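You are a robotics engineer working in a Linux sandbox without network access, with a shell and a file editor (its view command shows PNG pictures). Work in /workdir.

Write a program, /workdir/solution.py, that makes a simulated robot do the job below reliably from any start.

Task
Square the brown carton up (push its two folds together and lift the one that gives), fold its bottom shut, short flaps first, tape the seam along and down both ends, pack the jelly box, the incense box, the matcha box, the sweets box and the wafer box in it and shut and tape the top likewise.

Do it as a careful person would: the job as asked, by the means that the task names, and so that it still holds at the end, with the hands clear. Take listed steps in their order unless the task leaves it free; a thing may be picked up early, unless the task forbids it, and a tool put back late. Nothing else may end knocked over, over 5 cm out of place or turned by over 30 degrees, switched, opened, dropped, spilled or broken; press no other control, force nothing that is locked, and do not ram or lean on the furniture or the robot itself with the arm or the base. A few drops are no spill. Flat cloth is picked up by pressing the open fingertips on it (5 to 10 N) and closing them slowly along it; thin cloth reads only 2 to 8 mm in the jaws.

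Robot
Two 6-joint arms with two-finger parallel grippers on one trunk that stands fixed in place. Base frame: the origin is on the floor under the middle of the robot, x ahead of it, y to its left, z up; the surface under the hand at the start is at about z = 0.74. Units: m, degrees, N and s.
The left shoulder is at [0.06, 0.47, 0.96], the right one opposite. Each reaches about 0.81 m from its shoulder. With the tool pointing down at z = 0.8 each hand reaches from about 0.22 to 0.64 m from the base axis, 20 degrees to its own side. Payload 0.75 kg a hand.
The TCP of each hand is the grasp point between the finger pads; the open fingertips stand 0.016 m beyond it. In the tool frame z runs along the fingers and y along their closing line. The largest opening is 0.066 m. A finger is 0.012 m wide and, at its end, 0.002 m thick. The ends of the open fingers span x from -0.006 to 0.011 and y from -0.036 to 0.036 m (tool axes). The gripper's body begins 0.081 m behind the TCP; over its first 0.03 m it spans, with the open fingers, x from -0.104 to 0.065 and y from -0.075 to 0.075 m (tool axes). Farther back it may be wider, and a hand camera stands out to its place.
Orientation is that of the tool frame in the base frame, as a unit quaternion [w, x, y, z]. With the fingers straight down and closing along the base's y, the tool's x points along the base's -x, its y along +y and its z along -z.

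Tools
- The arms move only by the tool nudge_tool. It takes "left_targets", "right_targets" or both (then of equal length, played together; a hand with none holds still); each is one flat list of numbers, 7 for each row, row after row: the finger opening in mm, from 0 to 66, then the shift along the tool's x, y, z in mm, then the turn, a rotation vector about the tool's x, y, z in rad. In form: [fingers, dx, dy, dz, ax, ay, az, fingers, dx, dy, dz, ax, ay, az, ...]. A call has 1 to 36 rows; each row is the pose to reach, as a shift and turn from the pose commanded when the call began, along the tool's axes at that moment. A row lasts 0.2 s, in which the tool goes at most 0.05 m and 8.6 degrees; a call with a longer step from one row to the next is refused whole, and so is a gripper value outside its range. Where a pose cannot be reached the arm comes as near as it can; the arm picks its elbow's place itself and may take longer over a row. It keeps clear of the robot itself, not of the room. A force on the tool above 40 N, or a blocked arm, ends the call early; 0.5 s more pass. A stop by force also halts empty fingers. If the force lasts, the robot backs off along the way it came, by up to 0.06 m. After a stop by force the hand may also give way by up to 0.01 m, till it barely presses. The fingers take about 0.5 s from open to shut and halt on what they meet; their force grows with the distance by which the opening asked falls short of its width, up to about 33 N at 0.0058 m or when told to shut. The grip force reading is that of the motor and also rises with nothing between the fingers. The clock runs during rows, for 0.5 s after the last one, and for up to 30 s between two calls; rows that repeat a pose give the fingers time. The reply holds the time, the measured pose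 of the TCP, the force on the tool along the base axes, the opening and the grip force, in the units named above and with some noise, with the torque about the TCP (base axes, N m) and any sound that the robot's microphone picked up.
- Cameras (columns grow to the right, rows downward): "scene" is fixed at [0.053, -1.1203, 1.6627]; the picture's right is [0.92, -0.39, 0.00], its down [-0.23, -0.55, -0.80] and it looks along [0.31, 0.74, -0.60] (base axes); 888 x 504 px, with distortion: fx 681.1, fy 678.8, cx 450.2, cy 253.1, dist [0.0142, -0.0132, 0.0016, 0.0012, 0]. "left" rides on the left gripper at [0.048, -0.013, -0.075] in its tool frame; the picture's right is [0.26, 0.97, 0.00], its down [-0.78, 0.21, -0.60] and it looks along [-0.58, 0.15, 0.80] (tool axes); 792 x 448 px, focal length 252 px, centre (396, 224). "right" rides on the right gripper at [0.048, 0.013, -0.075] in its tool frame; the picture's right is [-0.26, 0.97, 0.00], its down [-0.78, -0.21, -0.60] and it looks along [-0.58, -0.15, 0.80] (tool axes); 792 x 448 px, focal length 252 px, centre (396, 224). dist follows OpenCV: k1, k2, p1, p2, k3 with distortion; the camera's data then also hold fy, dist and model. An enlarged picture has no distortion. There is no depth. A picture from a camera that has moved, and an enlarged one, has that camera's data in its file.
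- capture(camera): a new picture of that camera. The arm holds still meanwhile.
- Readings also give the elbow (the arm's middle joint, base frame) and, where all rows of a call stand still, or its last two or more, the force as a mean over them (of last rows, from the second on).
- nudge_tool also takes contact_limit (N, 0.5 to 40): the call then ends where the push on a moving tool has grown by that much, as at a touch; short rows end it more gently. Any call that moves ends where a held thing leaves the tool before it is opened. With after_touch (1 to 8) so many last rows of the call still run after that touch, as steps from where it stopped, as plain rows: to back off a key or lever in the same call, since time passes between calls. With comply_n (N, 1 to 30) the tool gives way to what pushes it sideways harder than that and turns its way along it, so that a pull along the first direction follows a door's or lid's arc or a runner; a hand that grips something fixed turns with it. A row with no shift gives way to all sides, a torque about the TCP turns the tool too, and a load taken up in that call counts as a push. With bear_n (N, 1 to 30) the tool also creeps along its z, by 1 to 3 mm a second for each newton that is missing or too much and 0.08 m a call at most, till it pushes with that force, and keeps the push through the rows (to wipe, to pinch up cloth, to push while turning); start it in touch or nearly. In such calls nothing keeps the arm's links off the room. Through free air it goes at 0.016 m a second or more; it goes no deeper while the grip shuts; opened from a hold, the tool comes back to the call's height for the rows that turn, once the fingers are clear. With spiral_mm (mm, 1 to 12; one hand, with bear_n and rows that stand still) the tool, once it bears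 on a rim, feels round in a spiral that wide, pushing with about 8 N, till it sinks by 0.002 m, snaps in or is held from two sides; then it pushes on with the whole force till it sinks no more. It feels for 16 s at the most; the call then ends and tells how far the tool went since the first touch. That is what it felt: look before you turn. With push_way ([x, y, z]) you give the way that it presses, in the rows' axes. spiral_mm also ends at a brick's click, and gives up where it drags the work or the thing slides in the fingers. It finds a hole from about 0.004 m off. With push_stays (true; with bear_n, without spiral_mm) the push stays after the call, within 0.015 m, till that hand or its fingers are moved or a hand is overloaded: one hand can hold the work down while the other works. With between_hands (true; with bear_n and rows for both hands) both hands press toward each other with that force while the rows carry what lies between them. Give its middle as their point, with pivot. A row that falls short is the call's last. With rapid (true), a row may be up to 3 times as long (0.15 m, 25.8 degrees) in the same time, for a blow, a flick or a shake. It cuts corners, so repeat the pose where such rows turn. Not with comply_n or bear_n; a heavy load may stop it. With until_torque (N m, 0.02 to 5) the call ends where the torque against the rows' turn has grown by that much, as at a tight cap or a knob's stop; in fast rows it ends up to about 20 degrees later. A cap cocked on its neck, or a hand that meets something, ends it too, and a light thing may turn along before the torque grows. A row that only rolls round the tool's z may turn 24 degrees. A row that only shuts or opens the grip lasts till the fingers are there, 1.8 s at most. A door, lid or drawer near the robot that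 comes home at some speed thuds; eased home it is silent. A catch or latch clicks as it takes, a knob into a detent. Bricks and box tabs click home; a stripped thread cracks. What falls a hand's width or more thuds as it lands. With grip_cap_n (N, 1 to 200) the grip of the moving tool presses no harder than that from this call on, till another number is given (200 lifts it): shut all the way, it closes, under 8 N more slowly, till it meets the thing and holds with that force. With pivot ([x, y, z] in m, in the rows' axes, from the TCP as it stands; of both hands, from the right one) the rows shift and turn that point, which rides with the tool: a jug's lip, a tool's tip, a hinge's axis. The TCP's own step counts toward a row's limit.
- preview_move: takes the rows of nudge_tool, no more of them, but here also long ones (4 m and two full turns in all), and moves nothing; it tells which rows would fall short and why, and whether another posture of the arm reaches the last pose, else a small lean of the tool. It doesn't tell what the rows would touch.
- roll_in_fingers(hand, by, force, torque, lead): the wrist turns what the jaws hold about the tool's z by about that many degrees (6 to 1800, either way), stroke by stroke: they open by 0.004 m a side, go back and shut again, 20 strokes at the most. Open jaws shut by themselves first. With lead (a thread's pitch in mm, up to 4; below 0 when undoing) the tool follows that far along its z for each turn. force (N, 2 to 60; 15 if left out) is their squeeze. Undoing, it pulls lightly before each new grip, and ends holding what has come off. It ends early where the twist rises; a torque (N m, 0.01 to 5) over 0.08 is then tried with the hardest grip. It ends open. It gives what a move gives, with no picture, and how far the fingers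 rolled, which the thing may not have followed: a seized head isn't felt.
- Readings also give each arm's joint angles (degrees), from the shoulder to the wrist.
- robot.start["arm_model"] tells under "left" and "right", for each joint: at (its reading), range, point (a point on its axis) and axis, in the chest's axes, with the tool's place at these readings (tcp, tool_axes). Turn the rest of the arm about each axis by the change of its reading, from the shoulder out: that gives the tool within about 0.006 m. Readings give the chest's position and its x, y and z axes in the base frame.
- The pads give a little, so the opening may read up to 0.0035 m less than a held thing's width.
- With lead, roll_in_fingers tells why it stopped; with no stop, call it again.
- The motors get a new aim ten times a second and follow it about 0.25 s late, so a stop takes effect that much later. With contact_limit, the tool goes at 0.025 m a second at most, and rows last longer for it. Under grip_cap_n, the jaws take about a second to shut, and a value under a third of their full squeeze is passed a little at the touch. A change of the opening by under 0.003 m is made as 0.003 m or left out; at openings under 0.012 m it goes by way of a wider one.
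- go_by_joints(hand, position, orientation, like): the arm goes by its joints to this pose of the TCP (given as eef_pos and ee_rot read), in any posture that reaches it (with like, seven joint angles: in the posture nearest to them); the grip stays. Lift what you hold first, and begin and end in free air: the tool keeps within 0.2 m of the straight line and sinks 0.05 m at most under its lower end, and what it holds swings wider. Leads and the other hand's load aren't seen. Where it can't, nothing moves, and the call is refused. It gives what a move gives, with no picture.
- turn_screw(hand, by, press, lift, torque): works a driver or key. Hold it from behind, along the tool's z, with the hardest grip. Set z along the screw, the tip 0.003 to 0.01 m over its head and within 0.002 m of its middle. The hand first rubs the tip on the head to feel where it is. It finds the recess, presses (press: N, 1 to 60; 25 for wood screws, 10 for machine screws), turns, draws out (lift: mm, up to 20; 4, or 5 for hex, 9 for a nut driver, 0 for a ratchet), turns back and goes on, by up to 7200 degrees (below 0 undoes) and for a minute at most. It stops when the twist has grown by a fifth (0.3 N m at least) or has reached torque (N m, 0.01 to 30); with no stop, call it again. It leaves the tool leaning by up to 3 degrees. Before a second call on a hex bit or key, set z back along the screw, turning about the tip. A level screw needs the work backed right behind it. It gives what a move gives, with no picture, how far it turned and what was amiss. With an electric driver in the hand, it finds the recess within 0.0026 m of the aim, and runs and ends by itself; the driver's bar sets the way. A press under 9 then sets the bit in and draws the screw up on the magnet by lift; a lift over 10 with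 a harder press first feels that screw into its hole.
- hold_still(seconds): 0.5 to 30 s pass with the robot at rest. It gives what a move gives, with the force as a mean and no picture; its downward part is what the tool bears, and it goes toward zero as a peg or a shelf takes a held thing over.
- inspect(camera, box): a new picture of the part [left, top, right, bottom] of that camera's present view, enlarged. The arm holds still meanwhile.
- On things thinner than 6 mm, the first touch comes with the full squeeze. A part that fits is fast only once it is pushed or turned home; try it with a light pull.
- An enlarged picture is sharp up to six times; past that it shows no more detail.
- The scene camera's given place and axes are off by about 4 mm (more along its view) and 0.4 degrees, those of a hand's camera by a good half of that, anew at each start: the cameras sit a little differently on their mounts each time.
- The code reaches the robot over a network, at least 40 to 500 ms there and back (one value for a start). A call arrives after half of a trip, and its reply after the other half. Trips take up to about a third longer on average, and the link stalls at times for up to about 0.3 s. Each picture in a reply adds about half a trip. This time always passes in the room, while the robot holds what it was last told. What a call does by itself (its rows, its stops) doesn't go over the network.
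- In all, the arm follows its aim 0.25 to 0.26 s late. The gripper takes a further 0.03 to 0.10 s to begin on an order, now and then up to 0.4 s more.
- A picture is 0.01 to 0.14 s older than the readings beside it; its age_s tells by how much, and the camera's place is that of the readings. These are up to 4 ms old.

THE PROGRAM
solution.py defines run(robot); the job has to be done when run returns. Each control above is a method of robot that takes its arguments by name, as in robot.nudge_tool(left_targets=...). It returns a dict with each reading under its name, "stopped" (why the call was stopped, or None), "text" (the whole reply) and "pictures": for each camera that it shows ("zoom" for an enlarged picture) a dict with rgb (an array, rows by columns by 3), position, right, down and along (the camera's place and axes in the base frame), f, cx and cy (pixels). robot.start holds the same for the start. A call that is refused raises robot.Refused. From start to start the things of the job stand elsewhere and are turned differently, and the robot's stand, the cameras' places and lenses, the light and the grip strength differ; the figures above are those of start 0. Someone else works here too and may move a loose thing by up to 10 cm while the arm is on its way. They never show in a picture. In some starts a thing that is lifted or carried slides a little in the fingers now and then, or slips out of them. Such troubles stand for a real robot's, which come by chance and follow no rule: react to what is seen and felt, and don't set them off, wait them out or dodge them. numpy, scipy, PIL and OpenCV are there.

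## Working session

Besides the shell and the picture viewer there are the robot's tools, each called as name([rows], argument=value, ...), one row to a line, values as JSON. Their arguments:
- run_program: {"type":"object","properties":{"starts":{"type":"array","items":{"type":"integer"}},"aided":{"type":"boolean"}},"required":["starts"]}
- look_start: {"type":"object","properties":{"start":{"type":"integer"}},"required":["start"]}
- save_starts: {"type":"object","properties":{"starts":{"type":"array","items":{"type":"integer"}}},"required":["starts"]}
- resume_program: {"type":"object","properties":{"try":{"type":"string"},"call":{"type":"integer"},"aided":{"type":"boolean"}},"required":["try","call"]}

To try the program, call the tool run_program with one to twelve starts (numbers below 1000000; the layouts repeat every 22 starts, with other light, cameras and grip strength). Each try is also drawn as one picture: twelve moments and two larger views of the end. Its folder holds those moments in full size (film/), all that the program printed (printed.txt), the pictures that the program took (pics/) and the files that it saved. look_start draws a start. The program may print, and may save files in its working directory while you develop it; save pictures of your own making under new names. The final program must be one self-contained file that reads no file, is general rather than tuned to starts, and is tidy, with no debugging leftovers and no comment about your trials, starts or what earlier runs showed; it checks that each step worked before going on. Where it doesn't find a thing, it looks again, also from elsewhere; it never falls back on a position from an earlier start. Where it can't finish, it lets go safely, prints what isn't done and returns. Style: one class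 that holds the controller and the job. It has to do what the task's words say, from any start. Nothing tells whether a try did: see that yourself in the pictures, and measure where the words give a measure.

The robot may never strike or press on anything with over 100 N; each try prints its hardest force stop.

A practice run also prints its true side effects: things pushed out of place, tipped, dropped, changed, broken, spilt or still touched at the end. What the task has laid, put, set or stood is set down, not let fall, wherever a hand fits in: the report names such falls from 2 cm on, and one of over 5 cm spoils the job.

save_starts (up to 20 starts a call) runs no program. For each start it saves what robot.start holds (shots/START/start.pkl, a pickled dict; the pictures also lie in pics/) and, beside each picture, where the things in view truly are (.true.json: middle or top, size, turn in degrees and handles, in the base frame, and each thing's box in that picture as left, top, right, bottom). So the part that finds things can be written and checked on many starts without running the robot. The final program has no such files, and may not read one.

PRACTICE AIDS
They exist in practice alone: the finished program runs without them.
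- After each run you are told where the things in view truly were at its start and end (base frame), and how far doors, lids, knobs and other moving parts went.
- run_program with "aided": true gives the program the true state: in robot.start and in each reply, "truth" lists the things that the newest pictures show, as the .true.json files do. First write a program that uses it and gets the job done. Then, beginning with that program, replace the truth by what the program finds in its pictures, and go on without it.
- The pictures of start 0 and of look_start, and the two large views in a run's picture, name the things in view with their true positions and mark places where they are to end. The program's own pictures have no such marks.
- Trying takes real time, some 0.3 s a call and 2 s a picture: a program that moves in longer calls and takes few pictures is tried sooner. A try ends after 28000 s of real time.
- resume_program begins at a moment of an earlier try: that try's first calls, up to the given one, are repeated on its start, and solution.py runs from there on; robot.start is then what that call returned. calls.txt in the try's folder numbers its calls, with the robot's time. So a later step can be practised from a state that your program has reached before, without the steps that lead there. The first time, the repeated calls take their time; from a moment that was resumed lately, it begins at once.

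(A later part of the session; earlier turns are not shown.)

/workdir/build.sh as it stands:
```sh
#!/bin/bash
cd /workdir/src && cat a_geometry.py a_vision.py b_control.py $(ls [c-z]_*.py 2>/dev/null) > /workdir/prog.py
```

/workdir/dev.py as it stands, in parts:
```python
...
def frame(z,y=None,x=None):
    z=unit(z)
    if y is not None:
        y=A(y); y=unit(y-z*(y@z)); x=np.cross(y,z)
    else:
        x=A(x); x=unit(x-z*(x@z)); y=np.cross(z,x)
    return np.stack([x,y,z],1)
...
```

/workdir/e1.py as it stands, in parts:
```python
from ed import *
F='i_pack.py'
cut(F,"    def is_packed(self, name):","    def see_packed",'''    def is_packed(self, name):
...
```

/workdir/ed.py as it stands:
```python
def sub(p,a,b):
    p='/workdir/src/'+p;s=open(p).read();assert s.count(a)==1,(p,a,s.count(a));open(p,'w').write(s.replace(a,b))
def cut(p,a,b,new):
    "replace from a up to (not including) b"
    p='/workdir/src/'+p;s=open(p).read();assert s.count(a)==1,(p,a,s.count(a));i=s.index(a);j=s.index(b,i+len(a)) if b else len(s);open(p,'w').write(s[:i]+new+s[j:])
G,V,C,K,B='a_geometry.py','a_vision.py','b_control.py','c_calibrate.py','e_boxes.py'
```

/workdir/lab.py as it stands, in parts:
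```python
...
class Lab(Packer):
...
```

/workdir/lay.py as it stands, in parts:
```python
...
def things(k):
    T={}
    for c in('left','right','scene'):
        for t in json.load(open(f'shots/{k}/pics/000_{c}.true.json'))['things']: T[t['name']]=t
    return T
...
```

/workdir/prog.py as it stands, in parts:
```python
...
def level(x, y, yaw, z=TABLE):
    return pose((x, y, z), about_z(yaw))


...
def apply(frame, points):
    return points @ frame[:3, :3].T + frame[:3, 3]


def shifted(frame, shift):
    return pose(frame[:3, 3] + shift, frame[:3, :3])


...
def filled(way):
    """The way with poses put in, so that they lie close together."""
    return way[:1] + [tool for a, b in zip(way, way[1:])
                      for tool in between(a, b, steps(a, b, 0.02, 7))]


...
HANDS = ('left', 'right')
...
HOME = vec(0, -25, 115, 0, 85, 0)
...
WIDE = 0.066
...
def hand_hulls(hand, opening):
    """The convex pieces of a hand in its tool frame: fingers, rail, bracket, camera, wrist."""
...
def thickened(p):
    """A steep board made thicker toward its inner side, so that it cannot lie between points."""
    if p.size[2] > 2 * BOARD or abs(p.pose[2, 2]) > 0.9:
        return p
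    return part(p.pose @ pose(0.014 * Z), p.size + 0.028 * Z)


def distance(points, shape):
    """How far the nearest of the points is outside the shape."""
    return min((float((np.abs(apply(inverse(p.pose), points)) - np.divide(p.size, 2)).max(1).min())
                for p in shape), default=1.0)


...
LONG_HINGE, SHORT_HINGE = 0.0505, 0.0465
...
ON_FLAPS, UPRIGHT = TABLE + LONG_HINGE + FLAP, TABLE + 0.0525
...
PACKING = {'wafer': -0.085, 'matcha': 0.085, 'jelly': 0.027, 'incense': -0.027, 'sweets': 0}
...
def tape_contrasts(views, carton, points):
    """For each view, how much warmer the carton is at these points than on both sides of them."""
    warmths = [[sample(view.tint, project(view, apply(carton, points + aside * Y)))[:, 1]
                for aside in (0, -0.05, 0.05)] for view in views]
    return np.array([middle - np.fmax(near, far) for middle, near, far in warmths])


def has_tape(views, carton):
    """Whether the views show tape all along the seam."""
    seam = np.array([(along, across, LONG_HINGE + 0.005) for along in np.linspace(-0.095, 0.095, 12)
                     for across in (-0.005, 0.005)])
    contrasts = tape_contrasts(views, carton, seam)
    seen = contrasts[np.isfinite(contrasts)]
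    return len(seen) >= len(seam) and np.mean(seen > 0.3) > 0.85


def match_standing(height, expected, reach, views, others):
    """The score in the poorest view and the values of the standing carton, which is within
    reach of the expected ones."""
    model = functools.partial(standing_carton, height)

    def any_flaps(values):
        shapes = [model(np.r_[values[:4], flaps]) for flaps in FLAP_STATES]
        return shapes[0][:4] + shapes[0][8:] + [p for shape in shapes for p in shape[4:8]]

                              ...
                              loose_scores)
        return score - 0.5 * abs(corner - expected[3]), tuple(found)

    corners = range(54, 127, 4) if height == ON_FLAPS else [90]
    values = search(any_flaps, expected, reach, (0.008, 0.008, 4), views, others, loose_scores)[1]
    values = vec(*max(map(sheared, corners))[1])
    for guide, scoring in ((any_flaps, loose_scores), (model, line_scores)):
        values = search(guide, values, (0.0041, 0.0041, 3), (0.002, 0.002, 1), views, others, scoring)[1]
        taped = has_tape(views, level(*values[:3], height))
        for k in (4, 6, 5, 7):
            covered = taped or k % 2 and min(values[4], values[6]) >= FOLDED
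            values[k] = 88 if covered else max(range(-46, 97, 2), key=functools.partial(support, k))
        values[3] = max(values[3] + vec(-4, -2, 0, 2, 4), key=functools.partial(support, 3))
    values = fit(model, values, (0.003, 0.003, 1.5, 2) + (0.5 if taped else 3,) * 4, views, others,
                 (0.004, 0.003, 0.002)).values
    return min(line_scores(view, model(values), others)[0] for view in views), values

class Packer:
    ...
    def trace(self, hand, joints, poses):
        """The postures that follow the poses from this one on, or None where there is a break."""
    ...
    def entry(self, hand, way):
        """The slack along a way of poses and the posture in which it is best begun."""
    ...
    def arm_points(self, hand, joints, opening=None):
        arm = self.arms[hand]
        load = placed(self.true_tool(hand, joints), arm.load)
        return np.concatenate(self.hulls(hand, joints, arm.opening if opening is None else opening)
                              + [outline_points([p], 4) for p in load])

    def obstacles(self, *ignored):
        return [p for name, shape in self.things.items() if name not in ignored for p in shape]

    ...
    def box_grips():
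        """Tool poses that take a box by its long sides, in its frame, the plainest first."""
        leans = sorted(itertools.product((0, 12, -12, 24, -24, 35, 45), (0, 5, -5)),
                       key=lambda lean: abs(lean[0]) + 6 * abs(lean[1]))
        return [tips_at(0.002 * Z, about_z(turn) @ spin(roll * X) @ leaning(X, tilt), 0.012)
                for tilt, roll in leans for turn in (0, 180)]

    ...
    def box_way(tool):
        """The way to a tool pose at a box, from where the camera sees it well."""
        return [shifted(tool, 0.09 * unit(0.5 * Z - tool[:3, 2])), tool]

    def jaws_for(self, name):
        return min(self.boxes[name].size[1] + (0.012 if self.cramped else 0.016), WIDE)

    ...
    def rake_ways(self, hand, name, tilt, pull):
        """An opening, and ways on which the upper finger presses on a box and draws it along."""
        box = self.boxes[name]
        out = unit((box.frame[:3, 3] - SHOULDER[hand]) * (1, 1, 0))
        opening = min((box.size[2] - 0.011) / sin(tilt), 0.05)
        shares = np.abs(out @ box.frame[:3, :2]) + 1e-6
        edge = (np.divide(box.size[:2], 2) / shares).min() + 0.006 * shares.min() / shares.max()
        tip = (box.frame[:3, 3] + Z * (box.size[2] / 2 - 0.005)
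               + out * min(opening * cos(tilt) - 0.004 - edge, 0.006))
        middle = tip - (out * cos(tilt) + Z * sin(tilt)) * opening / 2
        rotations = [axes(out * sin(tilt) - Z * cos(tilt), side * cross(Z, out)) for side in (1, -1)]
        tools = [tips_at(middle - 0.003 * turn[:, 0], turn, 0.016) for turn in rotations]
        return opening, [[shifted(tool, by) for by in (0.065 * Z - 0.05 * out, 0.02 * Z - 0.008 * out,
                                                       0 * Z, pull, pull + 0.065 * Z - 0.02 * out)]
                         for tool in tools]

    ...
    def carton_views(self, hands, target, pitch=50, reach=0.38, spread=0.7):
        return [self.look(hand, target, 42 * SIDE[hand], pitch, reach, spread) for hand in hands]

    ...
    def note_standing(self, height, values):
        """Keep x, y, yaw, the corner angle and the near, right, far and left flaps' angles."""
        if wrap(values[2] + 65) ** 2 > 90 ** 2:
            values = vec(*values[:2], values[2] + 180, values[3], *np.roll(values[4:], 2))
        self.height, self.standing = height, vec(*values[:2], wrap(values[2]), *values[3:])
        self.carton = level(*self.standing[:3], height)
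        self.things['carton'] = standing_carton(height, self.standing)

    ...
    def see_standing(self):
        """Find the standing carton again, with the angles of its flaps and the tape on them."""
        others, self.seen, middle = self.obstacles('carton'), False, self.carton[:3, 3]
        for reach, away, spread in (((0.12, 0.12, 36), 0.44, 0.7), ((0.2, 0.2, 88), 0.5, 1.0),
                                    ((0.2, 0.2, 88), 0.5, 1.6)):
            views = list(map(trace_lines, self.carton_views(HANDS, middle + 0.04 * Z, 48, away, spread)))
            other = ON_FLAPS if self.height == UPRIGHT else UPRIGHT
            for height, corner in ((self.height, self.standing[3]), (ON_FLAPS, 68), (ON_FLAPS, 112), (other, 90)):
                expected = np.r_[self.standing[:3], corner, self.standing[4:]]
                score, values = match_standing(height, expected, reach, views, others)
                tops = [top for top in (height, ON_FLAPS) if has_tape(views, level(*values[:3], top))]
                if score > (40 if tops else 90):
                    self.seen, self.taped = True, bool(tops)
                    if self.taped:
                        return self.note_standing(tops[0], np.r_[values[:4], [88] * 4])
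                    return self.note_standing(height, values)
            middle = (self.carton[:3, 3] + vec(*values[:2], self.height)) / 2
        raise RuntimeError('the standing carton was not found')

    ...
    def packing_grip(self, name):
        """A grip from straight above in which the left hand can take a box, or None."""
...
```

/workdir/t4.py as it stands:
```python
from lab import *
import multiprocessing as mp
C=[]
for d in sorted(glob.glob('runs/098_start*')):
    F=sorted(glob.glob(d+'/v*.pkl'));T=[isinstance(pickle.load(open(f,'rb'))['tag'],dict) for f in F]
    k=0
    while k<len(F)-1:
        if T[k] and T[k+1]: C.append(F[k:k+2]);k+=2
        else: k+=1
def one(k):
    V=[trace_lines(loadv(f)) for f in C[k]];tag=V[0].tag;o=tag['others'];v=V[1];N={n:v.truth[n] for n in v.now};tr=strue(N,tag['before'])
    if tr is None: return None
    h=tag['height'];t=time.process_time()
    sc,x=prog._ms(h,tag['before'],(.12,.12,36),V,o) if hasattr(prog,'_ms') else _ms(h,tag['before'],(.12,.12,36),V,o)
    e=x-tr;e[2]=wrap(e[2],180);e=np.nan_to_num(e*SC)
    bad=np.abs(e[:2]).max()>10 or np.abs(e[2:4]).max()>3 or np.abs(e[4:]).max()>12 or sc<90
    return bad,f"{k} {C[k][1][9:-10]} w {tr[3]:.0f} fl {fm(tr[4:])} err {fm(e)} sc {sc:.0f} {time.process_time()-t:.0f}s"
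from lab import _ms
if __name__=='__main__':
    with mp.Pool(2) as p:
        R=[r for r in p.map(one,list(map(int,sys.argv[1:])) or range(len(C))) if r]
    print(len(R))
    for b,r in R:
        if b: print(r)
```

```bash
cd /workdir && cat > /tmp/a.py <<'E'
from ed import *
cut('a_vision.py',"def has_tape(views","def match_standing",'''def tape_share(views, carton):
    """On how much of the seam the views show tape."""
    seam = np.array([(along, across, LONG_HINGE + 0.005) for along in np.linspace(-0.095, 0.095, 12)
                     for across in (-0.005, 0.005)])
    contrasts = tape_contrasts(views, carton, seam)
    seen = contrasts[np.isfinite(contrasts)]
    return np.mean(seen > 0.3) if len(seen) >= len(seam) else 0.0


''')
sub('a_vision.py',"taped = has_tape(views, level(*values[:3], height))","taped = tape_share(views, level(*values[:3], height)) > 0.5")
cut('g_fold.py',"        for reach, away, spread in (((0.12","            middle = (self.carton",'''        for reach, away, spread, least in (((0.12, 0.12, 36), 0.44, 0.7, 90), ((0.2, 0.2, 88), 0.5, 1.0, 85),
                                           ((0.2, 0.2, 88), 0.5, 1.6, 65)):
            views = list(map(trace_lines, self.carton_views(HANDS, middle + 0.04 * Z, 48, away, spread)))
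            other = ON_FLAPS if self.height == UPRIGHT else UPRIGHT
            for height, corner in ((self.height, self.standing[3]), (ON_FLAPS, 68), (ON_FLAPS, 112), (other, 90)):
                expected = np.r_[self.standing[:3], corner, self.standing[4:]]
                score, values = match_standing(height, expected, reach, views, others)
                tape, top = max((tape_share(views, level(*values[:3], top)), top) for top in (height, ON_FLAPS))
                if score > (25 if tape > 0.5 else least):
                    self.seen, self.taped = True, tape > 0.85
                    if tape > 0.5:
                        return self.note_standing(top, np.r_[values[:4], [88] * 4])
                    return self.note_standing(height, values)
''')
E
python - < /tmp/a.py; ./build.sh; grep -n has_tape prog.py t4.py; cat > /tmp/a.py <<'E'
from lab import *
for r in ('111_start26','111_start22','111_start35','111_start30','111_start25'):
    s=Lab(None,r+':over');P=Lab(None,r+':packed');s.note_standing(UPRIGHT,P.standing);row=[]
    for h in HANDS: s.arms[h].joints=HOME
    for name in PACKING:
        b=s.boxes[name];o=[]
        for s.cramped in (False,True):
            for g in s.box_grips()[:2]:
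                g=shifted(g,(b.size[2]/2-0.014)*Z);tool=b.frame@g;way=s.box_way(tool)+[shifted(tool,.07*Z)];sp,q=s.entry('left',way)
                if q is None: o.append('--');continue
                op=s.jaws_for(name)-0.012*s.cramped;path=s.trace('left',q,filled(way))
                pts=np.concatenate([s.arm_points('left',k,op) for k in path])
                d=lambda sh:distance(pts,[thickened(p) for p in sh])*1000
                o.append(f"{sp:.0f}/c{d(s.things['carton']):.0f}/b{min(d(s.obstacles('carton',name)),99):.0f}")
        print(r[4:],name,o,'cramped' if (s.packing_grip(name) is not None and s.cramped) else '');del s.things[name]
E
python - < /tmp/a.py; grep -n "def thickened" -A6 src/a_geometry.py; grep -n "def hand_hulls" -B2 -A24 src/a_geometry.py
```

```text
start26 wafer ['11/c61/b9', '11/c61/b9', '11/c61/b13', '11/c61/b13'] 
start26 matcha ['34/c-8/b7', '34/c30/b6', '34/c-8/b11', '34/c30/b11'] 
start26 jelly ['42/c4/b5', '42/c42/b5', '42/c4/b12', '42/c42/b12'] 
start26 incense ['23/c12/b99', '23/c40/b99', '23/c12/b99', '23/c40/b99'] 
start26 sweets ['21/c-9/b99', '21/c29/b99', '21/c-9/b99', '21/c29/b99'] 
start22 wafer ['12/c57/b11', '12/c58/b11', '12/c57/b15', '12/c58/b15'] 
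start22 matcha ['34/c-6/b7', '34/c31/b7', '34/c-6/b11', '34/c31/b11'] 
start22 jelly ['41/c-6/b5', '41/c32/b5', '41/c-6/b13', '41/c32/b13'] 
start22 incense ['25/c9/b99', '25/c42/b99', '25/c9/b99', '25/c42/b99'] 
start22 sweets ['21/c1/b99', '21/c39/b99', '21/c1/b99', '21/c39/b99'] 
start35 wafer ['11/c53/b9', '11/c54/b9', '11/c53/b13', '11/c54/b13'] 
start35 matcha ['34/c-4/b8', '34/c34/b8', '34/c-4/b12', '34/c34/b12'] 
start35 jelly ['41/c32/b5', '41/c-7/b5', '41/c32/b10', '41/c-7/b10'] 
start35 incense ['24/c41/b99', '24/c10/b99', '24/c41/b99', '24/c10/b99'] 
start35 sweets ['19/c-3/b99', '20/c36/b99', '19/c-3/b99', '20/c36/b99'] 
start30 wafer ['12/c57/b10', '12/c57/b10', '12/c57/b14', '12/c57/b14'] 
start30 matcha ['35/c-3/b8', '35/c35/b8', '35/c-3/b12', '35/c35/b12'] 
start30 jelly ['41/c31/b5', '41/c-8/b5', '41/c31/b11', '41/c-8/b11'] 
start30 incense ['25/c9/b99', '25/c41/b99', '25/c9/b99', '25/c41/b99'] 
start30 sweets ['20/c-1/b99', '20/c38/b99', '20/c-1/b99', '20/c38/b99'] 
start25 wafer ['12/c52/b9', '12/c50/b9', '12/c52/b13', '12/c50/b13'] 
start25 matcha ['34/c-1/b7', '34/c38/b7', '34/c-1/b11', '34/c38/b11'] 
start25 jelly ['40/c-5/b5', '40/c34/b5', '40/c-5/b12', '40/c34/b12'] 
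start25 incense ['24/c8/b99', '24/c41/b99', '24/c8/b99', '24/c41/b99'] 
start25 sweets ['20/c-3/b99', '20/c34/b99', '20/c-3/b99', '20/c34/b99'] 
265:def thickened(p):
266-    """A steep board made thicker toward its inner side, so that it cannot lie between points."""
267-    if p.size[2] > 2 * BOARD or abs(p.pose[2, 2]) > 0.9:
268-        return p
269-    return part(p.pose @ pose(0.014 * Z), p.size + 0.028 * Z)
270-
271-
224-
225-@functools.lru_cache(None)
226:def hand_hulls(hand, opening):
227-    """The convex pieces of a hand in its tool frame: fingers, rail, bracket, camera, wrist."""
228-    gap, camera = opening * 500, 13 * SIDE[hand]
229-    finger = lattice((16, -3, 9, gap, gap + 2.5), (-58, -29, 29, gap + 7, gap + 33), (2, 2, 8))
230-    root = lattice((-58, -29, 29, gap + 7, gap + 33), (-80, -29, 29, gap + 7, gap + 41), (3, 2, 2))
231-    return [finger, finger * (1, -1, 1), root, root * (1, -1, 1),
232-            lattice((-78, -22, 22, -75, 75), (-110, -22, 22, -75, 75), (3, 7, 2)),
233-            lattice((-95, -104, -20, -26, 26), (-130, -104, -20, -26, 26), (4, 3, 2)),
234-            lattice((-72, 42, 65, camera - 14, camera + 14), (-110, 20, 65, -27, 27), (3, 3, 2)),
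235-            lattice((-110, -35, 35, -35, 35), (-220, -35, 35, -35, 35), (3, 3, 4))]
236-
237-
238-UPPER_ARM_HULL = lattice((0, -35, 35, -45, 45), (330, -35, 90, -45, 45), (2, 2, 8))
239-FOREARM_HULL = lattice((0, -35, 35, -45, 45), (300, -30, 30, -35, 35), (2, 2, 8))
240-
241-
242-# ---------------------------------------------------------------- the things
243-# A shape is a list of parts. A part is a block, or a disc if it is round, around its pose.
244-
245-def part(frame, size, colour=None, round_=False):
246-    return SimpleNamespace(pose=frame, size=tuple(size), colour=colour, round=round_)
247-
248-
249-def placed(frame, shape):
250-    return [part(frame @ p.pose, p.size, p.colour, p.round) for p in shape]
```

```bash
cd /workdir && cat > /tmp/a.py <<'E'
from ed import *
sub('i_pack.py',"""        box = self.boxes[name]
        grips = [shifted(grip, (box.size[2] / 2 - 0.014) * Z) for grip in self.box_grips()[:2]]
""","""        box, hull = self.boxes[name], np.concatenate(hand_hulls('left', WIDE))
        grips = [shifted(grip, (box.size[2] / 2 - 0.014) * Z) for grip in self.box_grips()[:2]]
        grips.sort(key=lambda grip: -distance(apply(box.frame @ grip, hull), self.things['carton']))
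""")
E
python - < /tmp/a.py; ./build.sh; cat > lint.py <<'E'
import ast,re,sys,builtins,collections
src=open('prog.py').read();t=ast.parse(src)
L=src.split('\n');print('lines',len(L),'over100',sum(len(l)>100 for l in L),'over110',[i+1 for i,l in enumerate(L) if len(l)>110])
used=collections.Counter()
for n in ast.walk(t):
    if isinstance(n,ast.Name) and isinstance(n.ctx,ast.Load): used[n.id]+=1
    if isinstance(n,ast.Attribute) and isinstance(n.ctx,ast.Load): used[n.attr]+=1
glob=set(dir(builtins))
for n in t.body:
    names=[]
    if isinstance(n,(ast.Import,ast.ImportFrom)): names=[(a.asname or a.name).split('.')[0] for a in n.names]
    elif isinstance(n,(ast.FunctionDef,ast.ClassDef)): names=[n.name]
    elif isinstance(n,ast.Assign): names=[x.id for g in n.targets for x in ast.walk(g) if isinstance(x,ast.Name)]
    glob|=set(names)
    for k in names:
        if not used[k] and k!='run': print('unused global',k)
C=[n for n in t.body if isinstance(n,ast.ClassDef)][0]
meth={f.name for f in C.body if isinstance(f,ast.FunctionDef)}
attrs={n.attr for n in ast.walk(C) if isinstance(n,ast.Attribute) and isinstance(n.ctx,ast.Store) and isinstance(n.value,ast.Name) and n.value.id=='self'}
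for k in meth|attrs:
    if not used[k] and k!='__init__': print('unused member',k)
for n in ast.walk(C):
    if isinstance(n,ast.Attribute) and isinstance(n.value,ast.Name) and n.value.id=='self' and n.attr not in meth|attrs: print('unknown member',n.attr,n.lineno)
F=[f for f in t.body+C.body if isinstance(f,ast.FunctionDef)]
sig={f.name:f for f in F}
for f in F:
    st={n.id for n in ast.walk(f) if isinstance(n,ast.Name) and isinstance(n.ctx,ast.Store)}|{a.arg for n in ast.walk(f) if isinstance(n,ast.arguments) for a in n.args+n.kwonlyargs+[x for x in(n.vararg,n.kwarg) if x]}|{n.name for n in ast.walk(f) if isinstance(n,(ast.FunctionDef,ast.ExceptHandler)) and n is not f and n.name}
    ld={n.id for n in ast.walk(f) if isinstance(n,ast.Name) and isinstance(n.ctx,ast.Load)}
    for k in st-ld-{'_'}: print('unused local',f.name,k)
    for k in ld-st-glob: print('undefined',f.name,k)
for n in ast.walk(t):
    if isinstance(n,ast.Call) and isinstance(n.func,ast.Attribute) and isinstance(n.func.value,ast.Name) and n.func.value.id=='self' and n.func.attr in meth:
        f=[g for g in C.body if getattr(g,'name','')==n.func.attr][0];static=any(getattr(d,'id','')=='staticmethod' for d in f.decorator_list)
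        A=[a.arg for a in f.args.args][0 if static else 1:]
        if any(isinstance(a,ast.Starred) for a in n.args): continue
        if len(n.args)>len(A) and not f.args.vararg or len(n.args)+len(n.keywords)<len(A)-len(f.args.defaults) or any(k.arg and k.arg not in A and not f.args.kwarg for k in n.keywords): print('bad call',n.func.attr,n.lineno)
E
python lint.py; sed -n 1,222p src/a_geometry.py
```

```text
lines 2678 over100 67 over110 [1450, 1514, 1809, 1921, 1924, 2033]
unused local joint_line hand
unused local joint_line self
unused local find_flat self
"""Square up a carton, shut and tape its bottom, pack five boxes, shut and tape its top.

Lengths are in metres and angles in degrees. A pose is a 4 x 4 matrix in the base frame.
"""
import collections
import contextlib
import functools
import heapq
import itertools
import math
import re
from types import SimpleNamespace

import cv2
import numpy as np
from scipy.ndimage import gaussian_filter1d
from scipy.optimize import least_squares
from scipy.spatial import cKDTree
from scipy.spatial.transform import Rotation

X, Y, Z = np.eye(3)
TABLE = 0.74


# ---------------------------------------------------------------- geometry

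def vec(*values):
    return np.array(values, float)


def norm(v):
    return math.sqrt(np.dot(v, v))


def unit(v):
    return v / norm(v)


def cross(a, b):
    return vec(a[1] * b[2] - a[2] * b[1], a[2] * b[0] - a[0] * b[2], a[0] * b[1] - a[1] * b[0])


def sin(angle):
    return math.sin(math.radians(angle))


def cos(angle):
    return math.cos(math.radians(angle))


def wrap(angle, period=360):
    return (angle + period / 2) % period - period / 2


def heading(angle):
    return vec(cos(angle), sin(angle), 0)


def bearing(v):
    return math.degrees(math.atan2(v[1], v[0]))


def spin(rotation_vector):
    return cv2.Rodrigues(np.radians(rotation_vector))[0]


def spin_of(rotation):
    return np.degrees(cv2.Rodrigues(np.ascontiguousarray(rotation))[0].ravel())


def about_y(angle):
    c, s = cos(angle), sin(angle)
    return np.array([[c, 0, s], [0, 1, 0], [-s, 0, c]])


def about_z(angle):
    c, s = cos(angle), sin(angle)
    return np.array([[c, -s, 0], [s, c, 0], [0, 0, 1]])


def axes(z, x):
    """The rotation with this z axis whose x axis is nearest to the given one."""
    z = unit(z)
    x = unit(x - z * (x @ z))
    return np.array([x, cross(z, x), z]).T


def leaning(side, tilt):
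    """Fingers down, with the hand tilted toward the level direction on which its camera is."""
    return axes(-Z * cos(tilt) - side * sin(tilt), side * cos(tilt) - Z * sin(tilt))


def pose(position, rotation=np.eye(3)):
    result = np.eye(4)
    result[:3, :3], result[:3, 3] = rotation, position
    return result


def level(x, y, yaw, z=TABLE):
    return pose((x, y, z), about_z(yaw))


def inverse(frame):
    return pose(-frame[:3, 3] @ frame[:3, :3], frame[:3, :3].T)


def apply(frame, points):
    return points @ frame[:3, :3].T + frame[:3, 3]


def shifted(frame, shift):
    return pose(frame[:3, 3] + shift, frame[:3, :3])


def tips_at(point, rotation, beyond=0.014):
    """The tool pose that has the finger tips at this point."""
    return pose(point - rotation[:, 2] * beyond, rotation)


def offset(a, b):
    """The shift and the turn from pose a to pose b, along the axes of a."""
    return (b[:3, 3] - a[:3, 3]) @ a[:3, :3], spin_of(a[:3, :3].T @ b[:3, :3])


def between(a, b, count):
    """So many evenly spaced poses after a, ending with b."""
    shift, turn = offset(a, b)
    return [a @ pose(shift * k / count, spin(turn * k / count)) for k in range(1, count + 1)]


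def steps(a, b, shift_step, turn_step):
    shift, turn = offset(a, b)
    return max(1, math.ceil(max(norm(shift) / shift_step, norm(turn) / turn_step) - 1e-6))


def filled(way):
    """The way with poses put in, so that they lie close together."""
    return way[:1] + [tool for a, b in zip(way, way[1:])
                      for tool in between(a, b, steps(a, b, 0.02, 7))]


# ---------------------------------------------------------------- the arms

HANDS = ('left', 'right')
OTHER = {'left': 'right', 'right': 'left'}
SIDE = {'left': -1, 'right': 1}
SHOULDER = {'left': vec(0.06, 0.47, 0.96), 'right': vec(0.06, -0.47, 0.96)}
UPPER_ARM, FOREARM, HAND_LENGTH = vec(0.0596, 0, 0.3), 0.3, 0.1998
LOWER_LIMITS = vec(-175, -104, 2, -178, -105, -178)
UPPER_LIMITS = vec(175, 70, 178, 178, 126, 178)
JOINT_FRICTION = vec(0.13, 0.8, 0.38, 0.12, 0.18, 0.2)
HOME = vec(0, -25, 115, 0, 85, 0)
ASIDE = vec(70, -25, 115, 0, 85, 0)
WIDE = 0.066
HAND_POINTS = np.array([(x, side * y, z) for side in (1, -1) for x, y, z in (
    (0, 36, 16), (-104, 26, -95), (-104, 26, -130), (22, 75, -78), (-22, 75, -110), (65, 27, -80),
    (-35, 35, -220), (35, 35, -220))]) / 1000


def links(hand, joints):
    """The frames of the upper arm, the forearm and the tool."""
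    side = SIDE[hand]
    upper = about_z(side * joints[0]) @ about_y(joints[1])
    fore = upper @ about_y(joints[2])
    tool = fore @ about_z(side * joints[3]) @ about_y(joints[4]) @ about_z(side * joints[5])
    elbow = SHOULDER[hand] + upper @ UPPER_ARM
    tcp = elbow + fore[:, 2] * FOREARM + tool[:, 2] * HAND_LENGTH
    return pose(SHOULDER[hand], upper), pose(elbow, fore), pose(tcp, tool)


def solve(hand, tool):
    """Both postures of the wrist for a tool pose, or none if it is too far away."""
    side, upper = SIDE[hand], norm(UPPER_ARM)
    wrist = tool[:3, 3] - tool[:3, 2] * HAND_LENGTH - SHOULDER[hand]
    c = (wrist @ wrist - upper ** 2 - FOREARM ** 2) / (2 * upper * FOREARM)
    if abs(c) > 1:
        return []
    bend, crank = math.degrees(math.acos(c)), bearing(UPPER_ARM[::-2])
    waist = bearing(wrist)
    shoulder = (bearing((wrist[2], norm(wrist[:2]))) - crank
                - bearing((upper + FOREARM * c, FOREARM * sin(bend))))
    m = (about_z(waist) @ about_y(shoulder + bend + crank)).T @ tool[:3, :3]
    roll, pitch = bearing(m[:2, 2]), bearing((m[2, 2], norm(m[:2, 2])))
    twist = bearing((-m[2, 0], m[2, 1]))
    return [vec(side * waist, shoulder, bend + crank, wrap(side * roll + half), sign * pitch,
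                wrap(side * twist + half)) for sign, half in ((1, 0), (-1, 180))]


def room_to_body(points):
    """How far the points keep from the robot's trunk and the feet of its arms."""
    x, y, z = points.T
    radius = np.hypot(x - SHOULDER['left'][0], np.abs(y) - SHOULDER['left'][1])
    return min(np.max([x - 0.18, z - 0.842, np.abs(y) - 0.66], axis=0).min(),
               np.maximum(radius - 0.12, z - 1.0).min())


def slack(hand, joints):
    """How far a posture is from the joints' ends and the robot's body; 2 mm count as a degree."""
    points = apply(links(hand, joints)[2], HAND_POINTS)
    room = min(room_to_body(points), np.hypot(*(points[-4:] - SHOULDER[hand])[:, :2].T).mean() - 0.13)
    return min((joints - LOWER_LIMITS).min(), (UPPER_LIMITS - joints).min(), joints[2] - 25,
               172 - joints[2], room * 500)


def sag(hand, joints):
    """How far each joint gives under the arm's own weight."""
    upper, fore, tool = (frame[:3, :3] for frame in links(hand, joints))
    side, weight = SIDE[hand], tool[:, 2] - 0.17 * tool[:, 0]
    loads = ((upper[:, 1], 0.2 * weight + 0.65 * fore[:, 2] + 0.95 * upper @ unit(UPPER_ARM)),
             (upper[:, 1], 0.1 * weight + 0.38 * fore[:, 2]),
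             (side * fore[:, 2], 0.43 * weight),
             (fore @ about_z(side * joints[3])[:, 1], 0.22 * weight),
             (side * tool[:, 2], 0.3 * weight))
    return vec(0, *(cross(lever, -Z) @ axis for axis, lever in loads))


def lattice(near, far, counts):
    """Points that fill the solid between two rectangles (z, x0, x1, y0, y1), given in mm."""
    layers = np.linspace(near, far, counts[2]) / 1000
    return np.array([(x, y, z) for z, x0, x1, y0, y1 in layers
                     for x in np.linspace(x0, x1, counts[0])
                     for y in np.linspace(y0, y1, counts[1])])
```

```bash
cd /workdir && ls && wc -l src/*.py prog.py && cat build.sh && python lint.py
```

```text
__pycache__
a_vision_old.py
an1.py
an2.py
an3.py
an4.py
an5.py
build.sh
bx.py
dbg.py
dev.py
dev2.py
dry.py
e1.py
ed.py
flipw.py
gn.py
lab.py
lay.py
lint.py
lm.py
mont.py
nf.py
nf2.py
pics
pk.py
pr.py
prog.py
reach.py
runs
shots
solution.py
src
ss.py
sscases.pkl
start0
t.py
t1.py
t2.py
t3.py
t4.py
tails.py
tl.py
topv.py
tp.py
v
vw
   396 src/a_geometry.py
   353 src/a_vision.py
   426 src/b_control.py
   176 src/c_calibrate.py
   280 src/e_boxes.py
   260 src/f_square.py
   249 src/g_fold.py
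   222 src/h_tape.py
   268 src/i_pack.py
    47 src/z_job.py
  2677 prog.py
  5354 total
#!/bin/bash
cd /workdir/src && cat a_geometry.py a_vision.py b_control.py $(ls [c-z]_*.py 2>/dev/null) > /workdir/prog.py
lines 2678 over100 67 over110 [1450, 1514, 1809, 1921, 1924, 2033]
unused local joint_line self
unused local joint_line hand
unused local find_flat self
```

```bash
cd /workdir && for n in 1450 1514 1809 1921 1924 2033; do sed -n "${n}p" prog.py; done; echo; grep -n "def joint_line" -A14 prog.py; grep -n "def find_flat" -A6 prog.py; grep -n "joint_line\|find_flat" prog.py
```

```text
        return distance(outline_points(lying_box(name, self.boxes[name].size, values), 5), self.obstacles(name))
        for hand, length, aside in itertools.product(HANDS, (0.04, 0.07, 0.1, 0.13, 0.16), range(-96, 97, 12)):
                [at(125, -0.012, 0.005), at(105, -0.012, 0.008), at(85, -0.012, 0.012), at(80, -0.012, 0.08)]))
            for height, corner in ((self.height, self.standing[3]), (ON_FLAPS, 68), (ON_FLAPS, 112), (other, 90)):
                tape, top = max((tape_share(views, level(*values[:3], top)), top) for top in (height, ON_FLAPS))
            arc = [self.at_flap(hand, angle, leaning(out, np.interp(angle, (0, 60, 90, 138), (8, 44, 45, 37))),

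985:    def joint_line(self, hand, a, b):
986-        """Postures from a to b, close enough for one row each."""
987-        count = math.ceil(max(np.abs(b - a)[3:].max() / 8, np.abs(b - a)[:3].sum() / 6, 1))
988-        return list(np.linspace(a, b, count + 1)[1:])
989-
990-    def route(self, hand, goal):
991-        """The corners of a short way to the goal posture that touches nothing."""
992-        start, room = self.arms[hand].joints, self.room_for(hand)
993-        ends = [(self.true_tool(hand, joints), room(joints)) for joints in (start, goal)]
994-
995-        def is_free(joints):
996-            place = self.true_tool(hand, joints)[:3, 3]
997-            return room(joints) >= min(0.02, *(has - 0.003 + 0.15 * norm(place - tool[:3, 3])
998-                                               for tool, has in ends))
999-
1179:    def find_flat(self, views):
1180-        """Where on the table the views show the flat carton, or None."""
1181-        _, rough = search(lying_carton, vec(0.45, -0.2, 0), (0.2, 0.4, 90), (0.016, 0.016, 7), views)
1182-        turned = vec(*rough[:2] + WIDTH * heading(rough[2])[:2], rough[2] + 180)
1183-        options = []
1184-        for guess in (rough, turned):
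1185-            score, guess = search(lying_carton, guess, (0.024, 0.024, 8), (0.004, 0.004, 1.5), views)
985:    def joint_line(self, hand, a, b):
1016:                    map(is_free, reversed(self.joint_line(hand, nodes[trail[-2]], here)))):
1043:                          for joints in self.joint_line(hand, a, b)] + corners[-1:]})
1179:    def find_flat(self, views):
1280:            flat = self.find_flat([view])
```

```bash
cd /workdir && cat src/z_job.py && cat ed.py && cat lint.py
```

```text
    # ------------------------------------------------------------ the job

    def stages(self):
        return [('finding the carton', self.survey),
                ('finding the boxes and the tape gun', self.find_things),
                ('setting the boxes aside', self.park_boxes),
                ('squaring the carton up', self.set_up_carton),
                ('folding the bottom shut', self.shut_end),
                ('taping the bottom', self.tape_end),
                ('turning the carton over', self.turn_over),
                ('packing the boxes', self.pack),
                ('folding the top shut', self.shut_end),
                ('taping the top', self.tape_end)]

    def clear_away(self):
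        """Put the gun back, and take the empty hands away from the table."""
        with contextlib.suppress(RuntimeError, TimeoutError):
            self.stow_gun()
        for hand in HANDS:
            with contextlib.suppress(RuntimeError):
                if self.arms[hand].load:
                    self.let_go(hand)
                self.go_home(hand)

    def work(self):
        """Go through the stages, each at most three times, and tell what is left undone."""
        stages, failures = self.stages(), 0
        while stages and failures < 3:
            try:
                stages[0][1]()
                stages, failures = stages[1:], 0
            except RuntimeError as trouble:
                self.recover(trouble)
                failures += 1
            except TimeoutError as trouble:
                self.recover(trouble)
                break
        self.clear_away()
        if stages:
            print('Not done:', ', '.join(title for title, _ in stages))
        else:
            print('The carton is packed and taped.')


def run(robot):
    Packer(robot).work()
def sub(p,a,b):
    p='/workdir/src/'+p;s=open(p).read();assert s.count(a)==1,(p,a,s.count(a));open(p,'w').write(s.replace(a,b))
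def cut(p,a,b,new):
    "replace from a up to (not including) b"
    p='/workdir/src/'+p;s=open(p).read();assert s.count(a)==1,(p,a,s.count(a));i=s.index(a);j=s.index(b,i+len(a)) if b else len(s);open(p,'w').write(s[:i]+new+s[j:])
G,V,C,K,B='a_geometry.py','a_vision.py','b_control.py','c_calibrate.py','e_boxes.py'
import ast,re,sys,builtins,collections
src=open('prog.py').read();t=ast.parse(src)
L=src.split('\n');print('lines',len(L),'over100',sum(len(l)>100 for l in L),'over110',[i+1 for i,l in enumerate(L) if len(l)>110])
used=collections.Counter()
for n in ast.walk(t):
    if isinstance(n,ast.Name) and isinstance(n.ctx,ast.Load): used[n.id]+=1
    if isinstance(n,ast.Attribute) and isinstance(n.ctx,ast.Load): used[n.attr]+=1
glob=set(dir(builtins))
for n in t.body:
    names=[]
    if isinstance(n,(ast.Import,ast.ImportFrom)): names=[(a.asname or a.name).split('.')[0] for a in n.names]
    elif isinstance(n,(ast.FunctionDef,ast.ClassDef)): names=[n.name]
    elif isinstance(n,ast.Assign): names=[x.id for g in n.targets for x in ast.walk(g) if isinstance(x,ast.Name)]
    glob|=set(names)
    for k in names:
        if not used[k] and k!='run': print('unused global',k)
C=[n for n in t.body if isinstance(n,ast.ClassDef)][0]
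meth={f.name for f in C.body if isinstance(f,ast.FunctionDef)}
attrs={n.attr for n in ast.walk(C) if isinstance(n,ast.Attribute) and isinstance(n.ctx,ast.Store) and isinstance(n.value,ast.Name) and n.value.id=='self'}
for k in meth|attrs:
    if not used[k] and k!='__init__': print('unused member',k)
for n in ast.walk(C):
    if isinstance(n,ast.Attribute) and isinstance(n.value,ast.Name) and n.value.id=='self' and n.attr not in meth|attrs: print('unknown member',n.attr,n.lineno)
F=[f for f in t.body+C.body if isinstance(f,ast.FunctionDef)]
sig={f.name:f for f in F}
for f in F:
    st={n.id for n in ast.walk(f) if isinstance(n,ast.Name) and isinstance(n.ctx,ast.Store)}|{a.arg for n in ast.walk(f) if isinstance(n,ast.arguments) for a in n.args+n.kwonlyargs+[x for x in(n.vararg,n.kwarg) if x]}|{n.name for n in ast.walk(f) if isinstance(n,(ast.FunctionDef,ast.ExceptHandler)) and n is not f and n.name}
    ld={n.id for n in ast.walk(f) if isinstance(n,ast.Name) and isinstance(n.ctx,ast.Load)}
    for k in st-ld-{'_'}: print('unused local',f.name,k)
    for k in ld-st-glob: print('undefined',f.name,k)
for n in ast.walk(t):
    if isinstance(n,ast.Call) and isinstance(n.func,ast.Attribute) and isinstance(n.func.value,ast.Name) and n.func.value.id=='self' and n.func.attr in meth:
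        f=[g for g in C.body if getattr(g,'name','')==n.func.attr][0];static=any(getattr(d,'id','')=='staticmethod' for d in f.decorator_list)
        A=[a.arg for a in f.args.args][0 if static else 1:]
        if any(isinstance(a,ast.Starred) for a in n.args): continue
        if len(n.args)>len(A) and not f.args.vararg or len(n.args)+len(n.keywords)<len(A)-len(f.args.defaults) or any(k.arg and k.arg not in A and not f.args.kwarg for k in n.keywords): print('bad call',n.func.attr,n.lineno)
```

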